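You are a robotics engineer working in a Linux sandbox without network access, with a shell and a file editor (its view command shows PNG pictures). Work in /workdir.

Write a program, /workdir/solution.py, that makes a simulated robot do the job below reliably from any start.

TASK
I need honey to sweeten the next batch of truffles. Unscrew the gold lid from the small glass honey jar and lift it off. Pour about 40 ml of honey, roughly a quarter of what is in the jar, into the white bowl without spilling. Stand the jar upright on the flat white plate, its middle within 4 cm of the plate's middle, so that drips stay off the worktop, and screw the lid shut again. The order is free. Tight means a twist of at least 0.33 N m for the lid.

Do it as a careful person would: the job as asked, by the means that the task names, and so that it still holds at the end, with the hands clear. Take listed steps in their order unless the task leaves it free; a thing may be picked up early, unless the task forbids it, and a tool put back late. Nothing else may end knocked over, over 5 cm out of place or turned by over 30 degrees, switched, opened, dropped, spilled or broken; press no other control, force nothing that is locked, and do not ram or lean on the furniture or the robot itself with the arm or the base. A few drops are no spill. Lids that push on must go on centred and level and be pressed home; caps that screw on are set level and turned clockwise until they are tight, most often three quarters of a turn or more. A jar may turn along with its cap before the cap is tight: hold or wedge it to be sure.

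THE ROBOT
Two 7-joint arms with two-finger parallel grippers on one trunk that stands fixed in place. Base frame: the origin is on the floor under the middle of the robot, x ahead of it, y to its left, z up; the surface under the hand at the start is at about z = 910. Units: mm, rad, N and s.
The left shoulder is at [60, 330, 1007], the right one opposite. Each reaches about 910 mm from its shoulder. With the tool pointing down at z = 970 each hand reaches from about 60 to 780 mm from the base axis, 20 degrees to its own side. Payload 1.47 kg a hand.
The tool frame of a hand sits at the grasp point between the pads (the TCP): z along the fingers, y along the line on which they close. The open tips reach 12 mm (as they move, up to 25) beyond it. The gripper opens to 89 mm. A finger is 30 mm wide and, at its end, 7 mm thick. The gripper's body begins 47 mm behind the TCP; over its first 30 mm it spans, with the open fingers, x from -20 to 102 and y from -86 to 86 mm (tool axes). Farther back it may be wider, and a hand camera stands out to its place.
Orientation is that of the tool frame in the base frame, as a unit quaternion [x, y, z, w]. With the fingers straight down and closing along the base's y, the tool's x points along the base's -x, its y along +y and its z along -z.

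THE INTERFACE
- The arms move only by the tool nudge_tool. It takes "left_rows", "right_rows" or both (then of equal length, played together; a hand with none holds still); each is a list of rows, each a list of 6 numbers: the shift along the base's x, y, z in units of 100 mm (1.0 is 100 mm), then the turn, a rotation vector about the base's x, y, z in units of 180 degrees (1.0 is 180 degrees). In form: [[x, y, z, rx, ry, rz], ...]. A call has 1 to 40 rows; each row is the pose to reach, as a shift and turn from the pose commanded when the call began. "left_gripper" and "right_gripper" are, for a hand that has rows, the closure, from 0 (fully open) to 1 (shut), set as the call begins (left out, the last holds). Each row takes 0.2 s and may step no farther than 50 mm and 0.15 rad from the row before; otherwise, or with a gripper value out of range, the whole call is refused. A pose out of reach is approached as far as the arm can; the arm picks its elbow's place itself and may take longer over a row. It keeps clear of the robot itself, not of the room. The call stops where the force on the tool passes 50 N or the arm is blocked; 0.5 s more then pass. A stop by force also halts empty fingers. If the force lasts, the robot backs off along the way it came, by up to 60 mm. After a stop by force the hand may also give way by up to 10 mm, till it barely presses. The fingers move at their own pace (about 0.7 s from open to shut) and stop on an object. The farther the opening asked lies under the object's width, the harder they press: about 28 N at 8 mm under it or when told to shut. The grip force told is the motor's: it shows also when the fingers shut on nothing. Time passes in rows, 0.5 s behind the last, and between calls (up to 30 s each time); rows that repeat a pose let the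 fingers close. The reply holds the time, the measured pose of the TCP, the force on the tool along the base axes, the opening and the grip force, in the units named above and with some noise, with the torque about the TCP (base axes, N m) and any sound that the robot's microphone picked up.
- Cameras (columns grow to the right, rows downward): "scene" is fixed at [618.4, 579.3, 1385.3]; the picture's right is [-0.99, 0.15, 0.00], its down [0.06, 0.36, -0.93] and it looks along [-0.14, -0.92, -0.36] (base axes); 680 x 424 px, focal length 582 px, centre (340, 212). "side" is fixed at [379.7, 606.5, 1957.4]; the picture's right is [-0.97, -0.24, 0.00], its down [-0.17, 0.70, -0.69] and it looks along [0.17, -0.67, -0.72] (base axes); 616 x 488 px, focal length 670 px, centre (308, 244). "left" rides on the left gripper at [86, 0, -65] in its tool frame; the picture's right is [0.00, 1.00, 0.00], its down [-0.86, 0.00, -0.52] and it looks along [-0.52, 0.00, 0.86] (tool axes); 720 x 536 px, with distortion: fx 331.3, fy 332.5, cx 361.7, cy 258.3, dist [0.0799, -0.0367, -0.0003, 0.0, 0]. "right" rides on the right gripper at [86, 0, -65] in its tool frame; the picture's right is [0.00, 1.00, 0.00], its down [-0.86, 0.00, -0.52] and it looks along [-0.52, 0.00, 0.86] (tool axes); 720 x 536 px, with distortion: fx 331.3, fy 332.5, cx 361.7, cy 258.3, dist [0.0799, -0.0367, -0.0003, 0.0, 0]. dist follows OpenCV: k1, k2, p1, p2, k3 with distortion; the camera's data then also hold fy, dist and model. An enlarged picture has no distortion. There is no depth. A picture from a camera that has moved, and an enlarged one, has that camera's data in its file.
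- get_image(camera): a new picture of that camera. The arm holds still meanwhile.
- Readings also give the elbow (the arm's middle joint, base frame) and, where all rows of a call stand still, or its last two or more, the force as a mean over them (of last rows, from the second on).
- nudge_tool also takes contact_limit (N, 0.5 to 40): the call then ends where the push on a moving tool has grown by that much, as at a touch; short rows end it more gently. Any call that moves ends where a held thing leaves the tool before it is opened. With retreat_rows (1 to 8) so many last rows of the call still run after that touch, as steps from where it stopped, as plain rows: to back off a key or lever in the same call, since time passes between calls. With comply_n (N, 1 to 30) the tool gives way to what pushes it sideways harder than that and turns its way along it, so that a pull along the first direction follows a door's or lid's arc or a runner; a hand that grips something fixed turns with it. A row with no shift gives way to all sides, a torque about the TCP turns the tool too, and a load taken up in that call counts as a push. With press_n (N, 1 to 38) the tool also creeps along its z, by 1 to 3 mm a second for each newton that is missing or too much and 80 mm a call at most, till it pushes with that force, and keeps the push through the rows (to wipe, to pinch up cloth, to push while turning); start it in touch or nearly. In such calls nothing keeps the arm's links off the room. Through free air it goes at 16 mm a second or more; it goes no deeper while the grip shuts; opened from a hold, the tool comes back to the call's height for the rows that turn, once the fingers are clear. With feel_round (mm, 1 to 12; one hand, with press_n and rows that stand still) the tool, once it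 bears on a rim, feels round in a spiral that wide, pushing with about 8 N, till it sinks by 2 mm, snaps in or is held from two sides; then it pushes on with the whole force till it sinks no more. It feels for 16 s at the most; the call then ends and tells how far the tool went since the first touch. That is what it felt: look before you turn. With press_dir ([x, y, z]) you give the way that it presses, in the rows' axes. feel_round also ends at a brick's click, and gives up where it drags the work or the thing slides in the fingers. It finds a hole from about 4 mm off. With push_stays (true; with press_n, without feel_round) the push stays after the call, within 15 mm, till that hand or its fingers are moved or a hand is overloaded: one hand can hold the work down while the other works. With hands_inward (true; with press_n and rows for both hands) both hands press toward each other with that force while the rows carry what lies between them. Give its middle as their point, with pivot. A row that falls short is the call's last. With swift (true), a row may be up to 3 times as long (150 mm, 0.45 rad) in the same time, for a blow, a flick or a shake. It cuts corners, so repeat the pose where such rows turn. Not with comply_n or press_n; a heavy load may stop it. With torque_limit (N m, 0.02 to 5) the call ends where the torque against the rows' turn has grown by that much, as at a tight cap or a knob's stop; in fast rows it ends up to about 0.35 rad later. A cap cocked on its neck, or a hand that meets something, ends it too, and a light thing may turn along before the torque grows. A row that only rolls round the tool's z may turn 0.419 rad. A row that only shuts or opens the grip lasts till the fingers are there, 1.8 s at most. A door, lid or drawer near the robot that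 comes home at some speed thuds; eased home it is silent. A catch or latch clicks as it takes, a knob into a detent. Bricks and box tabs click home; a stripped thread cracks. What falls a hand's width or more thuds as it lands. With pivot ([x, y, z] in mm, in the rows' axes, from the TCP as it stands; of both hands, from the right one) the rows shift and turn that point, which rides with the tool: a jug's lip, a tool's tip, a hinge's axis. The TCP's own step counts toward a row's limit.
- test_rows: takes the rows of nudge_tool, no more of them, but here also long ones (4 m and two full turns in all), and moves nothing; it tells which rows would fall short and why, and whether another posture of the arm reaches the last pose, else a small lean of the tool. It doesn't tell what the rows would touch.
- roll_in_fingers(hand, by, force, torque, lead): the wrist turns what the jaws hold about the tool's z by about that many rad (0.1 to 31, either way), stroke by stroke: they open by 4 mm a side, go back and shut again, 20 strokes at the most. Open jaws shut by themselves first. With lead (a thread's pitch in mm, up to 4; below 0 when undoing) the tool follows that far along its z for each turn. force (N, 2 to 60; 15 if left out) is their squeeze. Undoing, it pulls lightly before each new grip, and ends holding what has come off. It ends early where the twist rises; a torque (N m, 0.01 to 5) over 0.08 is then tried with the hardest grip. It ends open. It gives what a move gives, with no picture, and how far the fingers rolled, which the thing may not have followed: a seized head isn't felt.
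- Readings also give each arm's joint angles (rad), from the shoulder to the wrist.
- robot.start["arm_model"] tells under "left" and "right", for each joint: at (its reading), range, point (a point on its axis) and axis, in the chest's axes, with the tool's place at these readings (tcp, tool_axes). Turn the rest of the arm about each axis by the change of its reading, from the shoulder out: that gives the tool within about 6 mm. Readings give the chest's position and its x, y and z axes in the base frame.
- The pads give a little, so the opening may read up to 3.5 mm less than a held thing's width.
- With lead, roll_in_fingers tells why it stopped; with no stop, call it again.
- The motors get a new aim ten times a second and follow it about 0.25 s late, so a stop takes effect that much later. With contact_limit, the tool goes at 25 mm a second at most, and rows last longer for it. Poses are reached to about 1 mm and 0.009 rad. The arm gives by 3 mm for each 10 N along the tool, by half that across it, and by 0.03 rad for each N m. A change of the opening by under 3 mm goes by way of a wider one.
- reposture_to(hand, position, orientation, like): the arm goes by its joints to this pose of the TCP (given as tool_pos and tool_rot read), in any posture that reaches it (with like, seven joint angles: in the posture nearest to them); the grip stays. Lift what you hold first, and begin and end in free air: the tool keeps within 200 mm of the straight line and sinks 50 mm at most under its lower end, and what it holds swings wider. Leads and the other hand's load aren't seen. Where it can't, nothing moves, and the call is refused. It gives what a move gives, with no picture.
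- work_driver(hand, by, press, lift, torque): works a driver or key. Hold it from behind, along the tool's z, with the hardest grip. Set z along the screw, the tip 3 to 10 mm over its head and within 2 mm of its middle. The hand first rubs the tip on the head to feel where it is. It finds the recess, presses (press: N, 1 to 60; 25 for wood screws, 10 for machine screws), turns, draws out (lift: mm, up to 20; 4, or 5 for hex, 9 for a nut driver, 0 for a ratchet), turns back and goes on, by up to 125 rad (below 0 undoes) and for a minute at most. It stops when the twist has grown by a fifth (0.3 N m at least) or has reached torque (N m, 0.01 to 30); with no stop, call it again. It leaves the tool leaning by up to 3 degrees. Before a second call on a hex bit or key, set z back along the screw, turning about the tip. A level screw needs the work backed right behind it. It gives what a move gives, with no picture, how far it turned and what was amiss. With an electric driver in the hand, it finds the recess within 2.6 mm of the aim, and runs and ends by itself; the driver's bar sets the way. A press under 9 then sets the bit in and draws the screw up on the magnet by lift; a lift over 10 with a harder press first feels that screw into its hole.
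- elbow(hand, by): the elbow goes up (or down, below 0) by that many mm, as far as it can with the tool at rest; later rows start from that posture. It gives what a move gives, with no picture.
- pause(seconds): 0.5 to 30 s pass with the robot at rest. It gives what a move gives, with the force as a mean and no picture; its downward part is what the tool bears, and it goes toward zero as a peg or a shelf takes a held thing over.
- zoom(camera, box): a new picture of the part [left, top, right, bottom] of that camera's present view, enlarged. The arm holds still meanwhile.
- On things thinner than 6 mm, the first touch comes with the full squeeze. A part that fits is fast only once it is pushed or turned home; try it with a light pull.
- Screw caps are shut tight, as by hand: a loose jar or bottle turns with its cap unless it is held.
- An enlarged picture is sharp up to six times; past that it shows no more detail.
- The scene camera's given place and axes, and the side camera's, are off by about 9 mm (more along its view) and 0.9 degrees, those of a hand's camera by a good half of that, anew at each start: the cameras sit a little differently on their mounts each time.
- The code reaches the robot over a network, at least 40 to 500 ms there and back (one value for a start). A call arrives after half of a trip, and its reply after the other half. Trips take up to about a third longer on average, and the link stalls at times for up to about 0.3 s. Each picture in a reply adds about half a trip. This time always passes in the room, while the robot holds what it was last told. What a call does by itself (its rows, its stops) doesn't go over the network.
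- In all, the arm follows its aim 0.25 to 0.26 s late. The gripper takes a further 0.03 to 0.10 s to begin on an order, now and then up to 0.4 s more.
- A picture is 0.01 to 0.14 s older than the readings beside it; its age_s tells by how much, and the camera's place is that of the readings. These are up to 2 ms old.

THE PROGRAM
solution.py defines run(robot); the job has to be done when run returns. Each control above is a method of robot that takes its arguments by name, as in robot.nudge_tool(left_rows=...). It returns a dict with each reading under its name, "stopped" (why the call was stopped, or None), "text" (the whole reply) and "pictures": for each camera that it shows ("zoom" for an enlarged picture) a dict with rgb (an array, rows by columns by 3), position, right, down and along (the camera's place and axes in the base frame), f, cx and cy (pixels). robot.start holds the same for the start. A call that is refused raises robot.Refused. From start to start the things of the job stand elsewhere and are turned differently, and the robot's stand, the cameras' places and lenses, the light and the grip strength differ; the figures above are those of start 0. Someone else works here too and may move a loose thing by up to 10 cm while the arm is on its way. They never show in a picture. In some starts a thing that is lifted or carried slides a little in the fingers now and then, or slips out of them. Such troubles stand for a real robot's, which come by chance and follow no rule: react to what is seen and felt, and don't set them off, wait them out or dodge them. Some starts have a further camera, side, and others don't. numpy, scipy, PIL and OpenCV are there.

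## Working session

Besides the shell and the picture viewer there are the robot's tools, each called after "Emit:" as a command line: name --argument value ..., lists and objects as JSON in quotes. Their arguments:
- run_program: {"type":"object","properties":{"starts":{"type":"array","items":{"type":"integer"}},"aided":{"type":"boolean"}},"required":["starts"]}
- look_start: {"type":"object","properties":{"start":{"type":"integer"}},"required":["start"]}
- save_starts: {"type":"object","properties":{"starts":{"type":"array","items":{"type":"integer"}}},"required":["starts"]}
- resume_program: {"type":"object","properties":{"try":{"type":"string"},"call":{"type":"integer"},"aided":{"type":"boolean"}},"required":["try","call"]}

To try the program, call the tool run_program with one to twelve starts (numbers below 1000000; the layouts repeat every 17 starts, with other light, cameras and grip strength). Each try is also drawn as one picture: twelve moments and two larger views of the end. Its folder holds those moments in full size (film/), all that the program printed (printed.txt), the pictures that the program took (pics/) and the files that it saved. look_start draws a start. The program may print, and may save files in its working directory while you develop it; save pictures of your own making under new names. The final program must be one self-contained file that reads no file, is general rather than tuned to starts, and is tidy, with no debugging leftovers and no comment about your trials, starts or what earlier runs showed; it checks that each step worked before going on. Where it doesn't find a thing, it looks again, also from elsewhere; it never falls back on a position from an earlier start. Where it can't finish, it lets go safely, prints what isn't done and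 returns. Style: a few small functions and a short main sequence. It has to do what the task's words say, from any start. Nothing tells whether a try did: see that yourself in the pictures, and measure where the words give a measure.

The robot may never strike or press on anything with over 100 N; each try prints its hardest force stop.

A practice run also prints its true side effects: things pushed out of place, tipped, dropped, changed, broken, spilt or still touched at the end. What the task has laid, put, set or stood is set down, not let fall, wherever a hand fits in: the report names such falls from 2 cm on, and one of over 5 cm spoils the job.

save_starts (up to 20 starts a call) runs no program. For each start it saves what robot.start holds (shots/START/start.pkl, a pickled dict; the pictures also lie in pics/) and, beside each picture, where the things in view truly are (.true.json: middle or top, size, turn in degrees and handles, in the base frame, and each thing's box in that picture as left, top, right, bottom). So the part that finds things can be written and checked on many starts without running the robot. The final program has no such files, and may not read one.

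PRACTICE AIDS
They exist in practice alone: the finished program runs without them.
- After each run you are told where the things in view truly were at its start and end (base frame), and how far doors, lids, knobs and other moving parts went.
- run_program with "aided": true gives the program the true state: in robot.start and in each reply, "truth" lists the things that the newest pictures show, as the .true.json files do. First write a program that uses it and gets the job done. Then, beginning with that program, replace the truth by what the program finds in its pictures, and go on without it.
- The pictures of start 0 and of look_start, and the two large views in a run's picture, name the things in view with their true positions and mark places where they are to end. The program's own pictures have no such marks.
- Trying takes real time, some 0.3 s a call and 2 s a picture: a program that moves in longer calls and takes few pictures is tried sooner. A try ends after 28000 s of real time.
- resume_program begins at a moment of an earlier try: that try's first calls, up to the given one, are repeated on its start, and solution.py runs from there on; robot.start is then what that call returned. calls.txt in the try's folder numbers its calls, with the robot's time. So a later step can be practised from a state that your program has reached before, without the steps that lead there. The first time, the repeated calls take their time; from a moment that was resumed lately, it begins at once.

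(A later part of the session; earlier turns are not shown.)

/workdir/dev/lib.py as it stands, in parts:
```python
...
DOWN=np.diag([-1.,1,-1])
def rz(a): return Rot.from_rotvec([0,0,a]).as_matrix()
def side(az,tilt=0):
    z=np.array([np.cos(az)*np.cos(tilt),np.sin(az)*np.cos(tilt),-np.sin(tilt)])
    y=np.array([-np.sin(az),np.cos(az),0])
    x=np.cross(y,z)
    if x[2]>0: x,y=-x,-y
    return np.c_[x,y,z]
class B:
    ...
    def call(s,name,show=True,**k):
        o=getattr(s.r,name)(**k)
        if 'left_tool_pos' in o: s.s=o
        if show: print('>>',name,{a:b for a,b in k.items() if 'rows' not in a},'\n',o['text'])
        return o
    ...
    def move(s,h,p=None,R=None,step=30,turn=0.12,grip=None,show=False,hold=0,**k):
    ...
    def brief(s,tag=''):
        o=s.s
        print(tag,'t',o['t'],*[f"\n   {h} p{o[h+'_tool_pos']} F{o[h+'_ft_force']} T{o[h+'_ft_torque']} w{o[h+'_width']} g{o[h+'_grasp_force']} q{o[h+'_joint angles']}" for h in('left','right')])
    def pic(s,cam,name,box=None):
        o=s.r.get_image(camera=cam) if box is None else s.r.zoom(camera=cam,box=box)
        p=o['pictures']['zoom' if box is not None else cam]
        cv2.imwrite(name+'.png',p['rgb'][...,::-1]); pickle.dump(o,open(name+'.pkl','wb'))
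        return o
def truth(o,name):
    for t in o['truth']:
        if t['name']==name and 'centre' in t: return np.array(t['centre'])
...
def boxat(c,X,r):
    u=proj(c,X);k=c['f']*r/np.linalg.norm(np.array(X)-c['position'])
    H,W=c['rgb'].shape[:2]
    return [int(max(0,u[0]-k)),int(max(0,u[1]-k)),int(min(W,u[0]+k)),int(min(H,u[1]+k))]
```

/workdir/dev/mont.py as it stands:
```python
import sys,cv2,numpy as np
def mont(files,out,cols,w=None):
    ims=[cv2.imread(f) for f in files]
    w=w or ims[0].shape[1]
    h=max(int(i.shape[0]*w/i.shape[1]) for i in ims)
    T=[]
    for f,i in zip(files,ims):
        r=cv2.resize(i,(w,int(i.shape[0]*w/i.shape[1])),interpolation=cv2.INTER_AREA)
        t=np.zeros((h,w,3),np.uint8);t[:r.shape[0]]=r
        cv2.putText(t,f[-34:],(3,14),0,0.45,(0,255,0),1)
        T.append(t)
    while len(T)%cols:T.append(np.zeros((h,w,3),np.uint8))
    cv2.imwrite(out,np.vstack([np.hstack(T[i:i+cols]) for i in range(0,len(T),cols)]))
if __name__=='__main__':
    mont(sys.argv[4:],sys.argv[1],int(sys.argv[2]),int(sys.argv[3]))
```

View /workdir/dev/m.png

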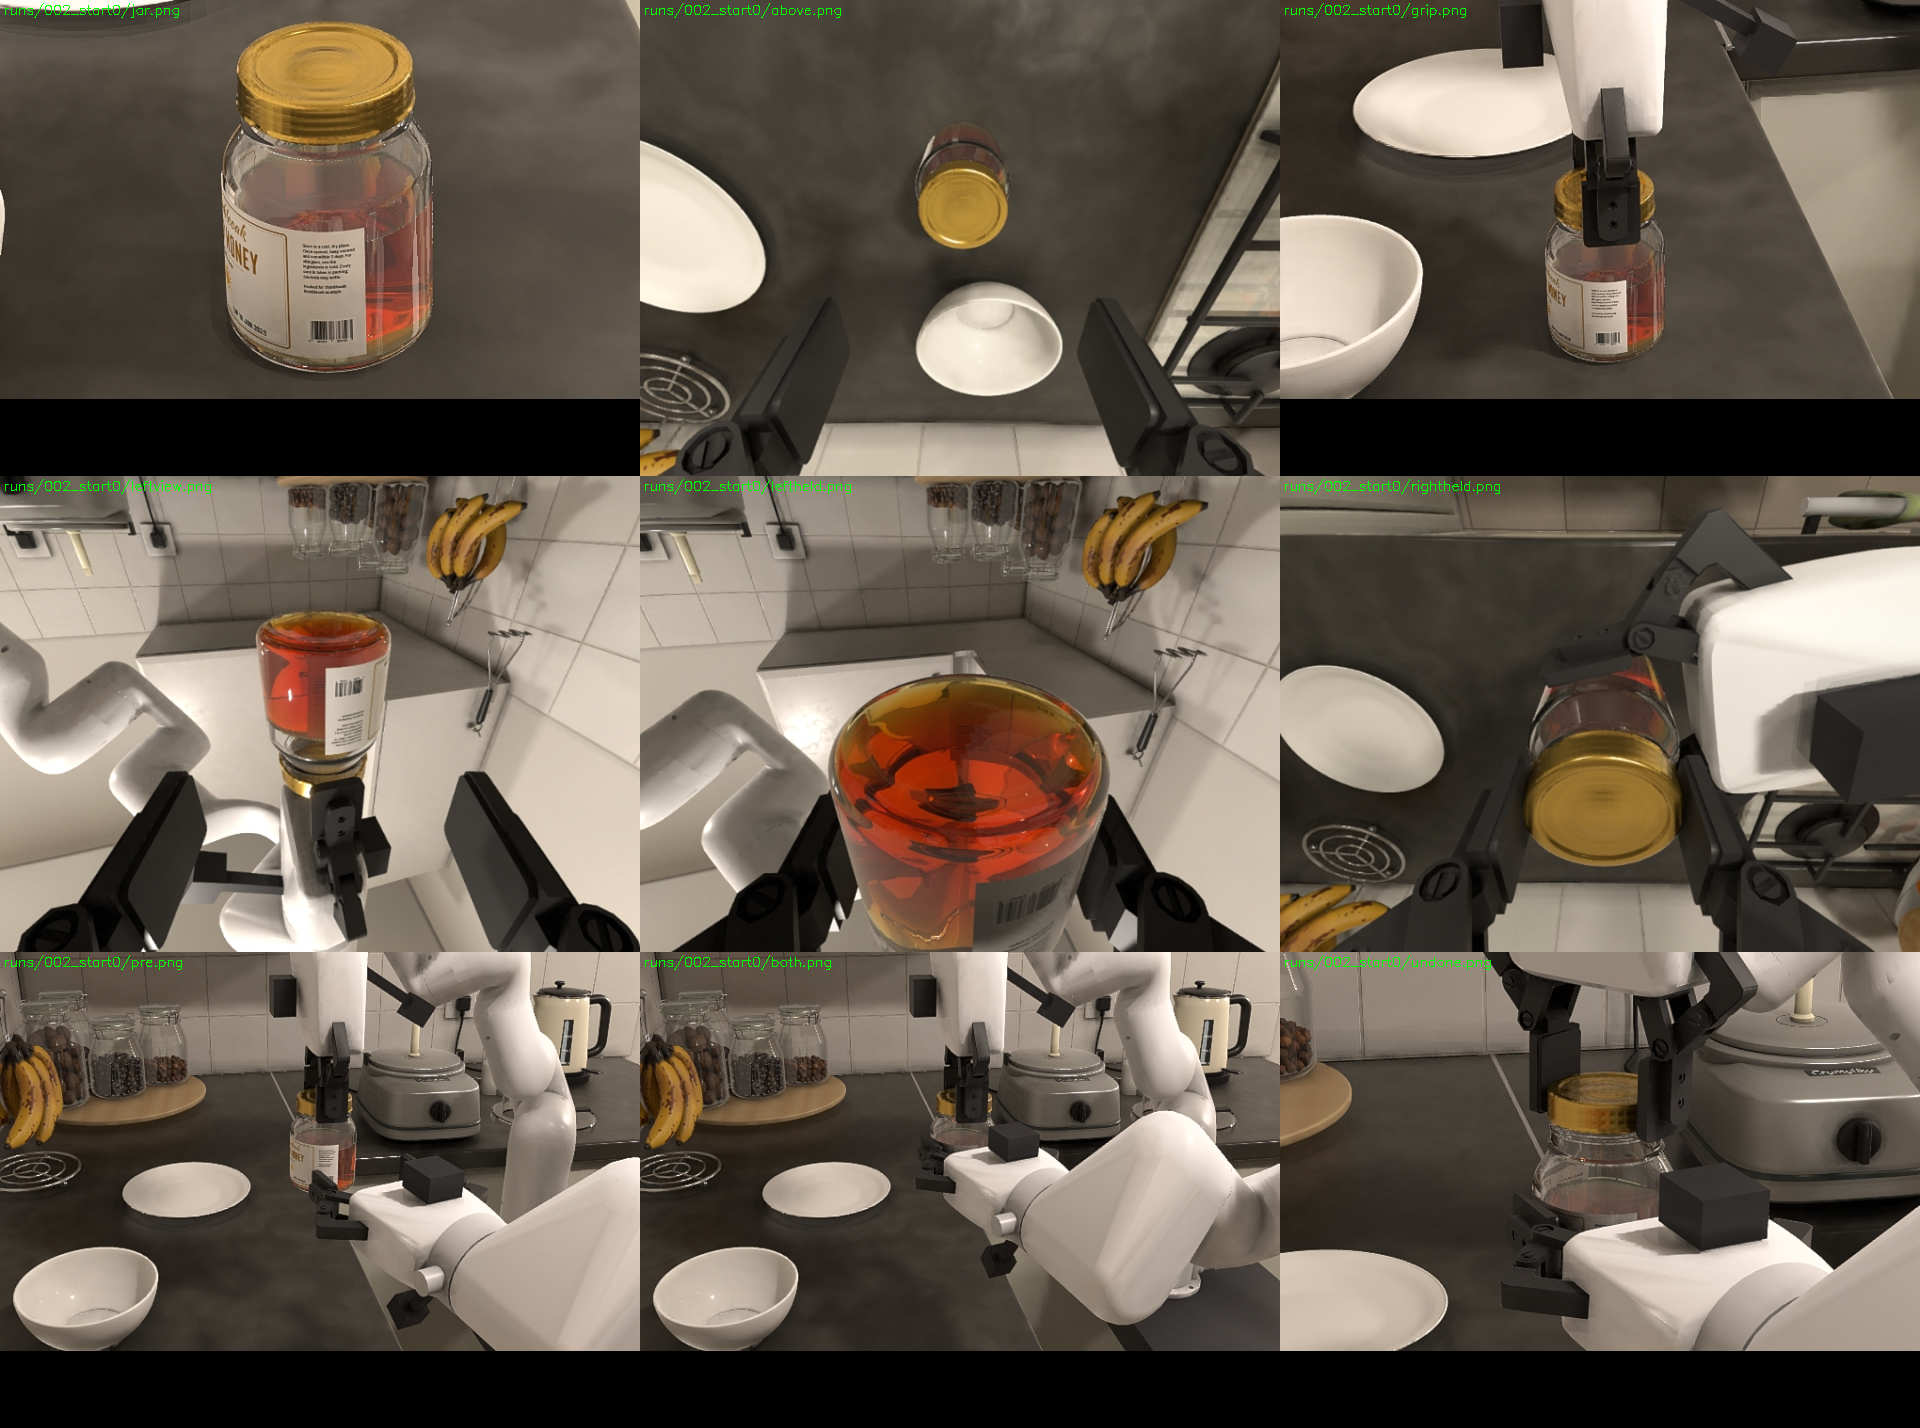

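```bash
cd /workdir; cat > dev/e2.py <<'E'
def weigh(b,h,n=1,sec=30):
    return np.mean([b.call('pause',show=False,seconds=sec)[h+'_mean force'] for _ in range(n)],axis=0)
def run(robot):
    b=B(robot); st=robot.start
    b.call('pause',show=False,seconds=0.5)
    pr,Rr=b.pose('right'); pl,Rl=b.pose('left')
    b.move('right',pr+[0,0,45],step=10)
    b.pic('right','mouth')
    b.move('right',pr+[-40,-220,90])
    w0=weigh(b,'left',2); print('w0',w0,'lid',b.s['right_mean force'])
    bowl=np.array([729,-58,978.])
    R0=side(np.radians(-60))
    lipT=np.array([-54,25,0.])
    def pose(th):
        R=R0@rz(th)
        return R
    # which way does the mouth go
    sg=1 if (R0@rz(0.5)@[-1,0,0])[0]>0 else -1
    dirv=R0@rz(sg*np.pi/2)@[-1,0,0]; print(sg,dirv)
    lipT=np.array([-54,0,0])+25*(R0.T@dirv)
    def go(deg,**k):
        R=R0@rz(sg*np.radians(deg)); p=bowl-R@lipT; p[2]=np.interp(deg,[0,30,60],[1114,1105,1080])
        return b.move('left',p,R,**k)
    go(0,step=20); b.brief('at bowl')
    go(30,turn=.05); go(55,turn=.05)
    print(55,weigh(b,'left'))
    for d in (60,65,69,72,75,78):
        go(d,turn=.02)
        print(d,[round(weigh(b,'left',1,10)[2],2) for _ in range(4)], [l for l in b.s['text'].split('\n') if 'sound' in l or 'hear' in l])
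        if d in(69,78):
            b.pic('scene',f'pour{d}',[100,150,400,420]); b.pic('left',f'lpour{d}')
    go(50,turn=.05); go(0,turn=.08)
    w1=weigh(b,'left',2); print('w1',w1,(w1-w0)[2]/9.81/1.42*1000)
    b.move('left',pl,Rl,step=20); b.move('left',pl,Rl)
    b.move('right',pr+[0,0,45]); b.move('right',pr+[0,0,45]); b.pic('right','mouth2')
    b.move('right',pr+[0,0,3],step=10);b.brief('over')
    b.move('right',pr+[0,0,-12],step=2,contact_limit=4,show=True)
    b.call('roll_in_fingers',hand='right',by=10,force=28,torque=0.6,lead=3)
E
cat dev/lib.py dev/e2.py > solution.py
```

```text
(no output)
```

Emit:
resume_program --try "runs/002_start0" --call 22 --aided true

```text
start 0: the program ran to its end; ended at 559 s after 56 calls; force stops 0; side effects: honey jar is still touched; picture: runs/003_start0/film.png
truly, at the start (base frame, mm): honey jar middle [549.0, -85.0, 958.0], turned 98.0 degrees; cereal bowl middle [729.0, -58.0, 944.0], turned -101.0 degrees; side plate top [621.0, -382.0, 916.0], turned 32.0 degrees; lid middle [549.0, -85.0, 1002.0], turned 98.0 degrees; food processor dial middle [148.0, -529.0, 981.0], turned to 0.0 degrees (shut 0.0, open 60.0); side plate middle [621.0, -382.0, 920.0], turned 32.0 degrees
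truly, at the end (base frame, mm): honey jar middle [471.0, -70.0, 1117.0], turned 98.0 degrees; cereal bowl middle [729.0, -58.0, 944.0], turned -101.0 degrees; side plate top [621.0, -382.0, 916.0], turned 32.0 degrees; lid middle [471.0, -71.0, 1162.0], turned -71.0 degrees; side plate middle [621.0, -382.0, 920.0], turned 32.0 degrees
truly, parts that move: food processor dial turns from 0 (shut) to 60 (open) degrees: 0 at the start, 0 to 0 on the way, 0 at the end; spark button slides from 0 (shut) to 3 (open) mm: -0 at the start, -0 to -0 on the way, -0 at the end; front right hob knob turns from 0 (shut) to 160 (open) degrees: 0 at the start, 0 to 0 on the way, 0 at the end; back right hob knob turns from 0 (shut) to 160 (open) degrees: 0 at the start, 0 to 0 on the way, 0 at the end; back left hob knob turns from 0 (shut) to 160 (open) degrees: 0 at the start, 0 to 0 on the way, 0 at the end
.float64(0.0), np.float64(0.01)] []
78 [np.float64(-0.02), np.float64(-0.04), np.float64(-0.04), np.float64(0.02)] []
w1 [-0.01  0.01 -0.03] -3.230391523452642
over t 527.1 
   left p[470.4, -69.4, 1113.0] F[0.3, 0.2, -0.2] T[0.01, 0.01, 0.02] w68.7 g27.3 q[0.576, -0.11, -0.042, 2.304, 2.105, 0.955, 0.768] 
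   right p[469.5, -71.6, 1188.0] F[-0.3, 0.8, 0.0] T[-0.01, -0.04, 0.02] w58.4 g27.6 q[2.737, -0.789, -1.232, 1.19, -0.871, 2.068, -2.723]
>> nudge_tool {'contact_limit': 4} 
 t: 528.6
left_tool_pos: [470.4, -69.1, 1110.8]
left_tool_rot: [0.43, 0.561, -0.432, 0.56]
left_ft_force: [0.0, -0.5, 0.7]
left_ft_torque: [-0.04, -0.01, -0.01]
left_width: 68.7
left_grasp_force: 27.9
left_joint angles: [0.574, -0.106, -0.042, 2.306, 2.107, 0.956, 0.77]
left_elbow: [79.0, 322.3, 1304.5]
right_tool_pos: [469.8, -72.0, 1185.0]
right_tool_rot: [-0.339, 0.941, -0.001, 0.003]
right_ft_force: [0.0, -0.4, 1.2]
right_ft_torque: [0.01, -0.04, 0.01]
right_width: 58.4
right_grasp_force: 27.2
right_joint angles: [2.723, -0.792, -1.229, 1.208, -0.869, 2.059, -2.719]
right_elbow: [259.7, -364.3, 1224.0]
right joints allow a turn about the tool's z of: [6.109, -0.349]
chest position: [-0.2, -0.0, 1007.0]
chest axes: [[1.0, 0.0, 0.0], [0.0, 1.0, 0.0], [0.0, 0.0, 1.0]]
stopped in row 4 (right hand): the force on the tool changed by as much as was asked; the commanded pose now lies on the row's line, as far along as the tool got
STOPPED stopped in row 4 (right hand): the force on the tool changed by as much as was asked; the commanded pose now lies on the row's line, as far along as the tool got
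>> roll_in_fingers {'hand': 'right', 'by': 10, 'force': 28, 'torque': 0.6, 'lead': 3} 
 t: 558.8
left_tool_pos: [470.3, -69.2, 1109.8]
left_tool_rot: [0.43, 0.561, -0.432, 0.56]
left_ft_force: [-0.3, 0.4, -0.3]
left_mean force: [-0.12, -0.12, -0.08]
left_ft_torque: [-0.03, 0.0, 0.0]
left_width: 68.7
left_grasp_force: 27.5
left_joint angles: [0.574, -0.106, -0.042, 2.307, 2.107, 0.956, 0.768]
left_elbow: [79.0, 322.3, 1304.5]
right_tool_pos: [469.4, -70.9, 1180.7]
right_tool_rot: [0.998, 0.06, 0.004, 0.002]
right_ft_force: [0.6, -0.1, -0.5]
right_mean force: [0.21, 0.2, -0.05]
right_ft_torque: [0.02, -0.02, -0.01]
right_width: 72.8
right_grasp_force: 0.0
right_joint angles: [2.609, -0.38, -1.663, 1.279, -0.4, 1.805, 0.719]
right_elbow: [186.9, -342.0, 1274.3]
chest position: [-0.2, -0.0, 1007.0]
chest axes: [[1.0, 0.0, 0.0], [0.0, 1.0, 0.0], [0.0, 0.0, 1.0]]
fingers rolled: 10.001
strokes: 4
```

```bash
cd /workdir; R=$(ls -d runs/*|tail -1); echo $R; grep -v -E "chest|elbow|joint ang|tool_rot" $R/printed.txt | head -130
```

```text
runs/003_start0
w0 [0.01 0.01 0.02] lid [-0.01, -0.07, -0.02]
-1 [0.87 0.5  0.  ]
at bowl t 147.6 
   left p[706.0, -69.1, 1114.8] F[0.0, 0.6, 0.1] T[-0.01, -0.03, 0.0] w68.7 g27.8 q[0.52, 0.463, -0.12, 1.574, 2.15, 0.787, 0.892] 
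   right p[428.1, -290.9, 1276.2] F[0.2, -0.8, 0.3] T[0.0, 0.03, -0.02] w58.4 g27.0 q[2.208, -0.792, -0.826, 1.141, -0.878, 2.388, -2.997]
55 [-0.04  0.   -0.02]
60 [np.float64(-0.03), np.float64(0.04), np.float64(-0.03), np.float64(0.1)] []
65 [np.float64(0.02), np.float64(0.05), np.float64(0.0), np.float64(0.04)] []
69 [np.float64(-0.03), np.float64(0.07), np.float64(0.19), np.float64(-0.04)] []
72 [np.float64(0.0), np.float64(0.0), np.float64(-0.04), np.float64(0.06)] []
75 [np.float64(-0.04), np.float64(-0.02), np.float64(0.0), np.float64(0.01)] []
78 [np.float64(-0.02), np.float64(-0.04), np.float64(-0.04), np.float64(0.02)] []
w1 [-0.01  0.01 -0.03] -3.230391523452642
over t 527.1 
   left p[470.4, -69.4, 1113.0] F[0.3, 0.2, -0.2] T[0.01, 0.01, 0.02] w68.7 g27.3 q[0.576, -0.11, -0.042, 2.304, 2.105, 0.955, 0.768] 
   right p[469.5, -71.6, 1188.0] F[-0.3, 0.8, 0.0] T[-0.01, -0.04, 0.02] w58.4 g27.6 q[2.737, -0.789, -1.232, 1.19, -0.871, 2.068, -2.723]
>> nudge_tool {'contact_limit': 4} 
 t: 528.6
left_tool_pos: [470.4, -69.1, 1110.8]
left_ft_force: [0.0, -0.5, 0.7]
left_ft_torque: [-0.04, -0.01, -0.01]
left_width: 68.7
left_grasp_force: 27.9
right_tool_pos: [469.8, -72.0, 1185.0]
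right_ft_force: [0.0, -0.4, 1.2]
right_ft_torque: [0.01, -0.04, 0.01]
right_width: 58.4
right_grasp_force: 27.2
right joints allow a turn about the tool's z of: [6.109, -0.349]
stopped in row 4 (right hand): the force on the tool changed by as much as was asked; the commanded pose now lies on the row's line, as far along as the tool got
STOPPED stopped in row 4 (right hand): the force on the tool changed by as much as was asked; the commanded pose now lies on the row's line, as far along as the tool got
>> roll_in_fingers {'hand': 'right', 'by': 10, 'force': 28, 'torque': 0.6, 'lead': 3} 
 t: 558.8
left_tool_pos: [470.3, -69.2, 1109.8]
left_ft_force: [-0.3, 0.4, -0.3]
left_mean force: [-0.12, -0.12, -0.08]
left_ft_torque: [-0.03, 0.0, 0.0]
left_width: 68.7
left_grasp_force: 27.5
right_tool_pos: [469.4, -70.9, 1180.7]
right_ft_force: [0.6, -0.1, -0.5]
right_mean force: [0.21, 0.2, -0.05]
right_ft_torque: [0.02, -0.02, -0.01]
right_width: 72.8
right_grasp_force: 0.0
fingers rolled: 10.001
strokes: 4
```

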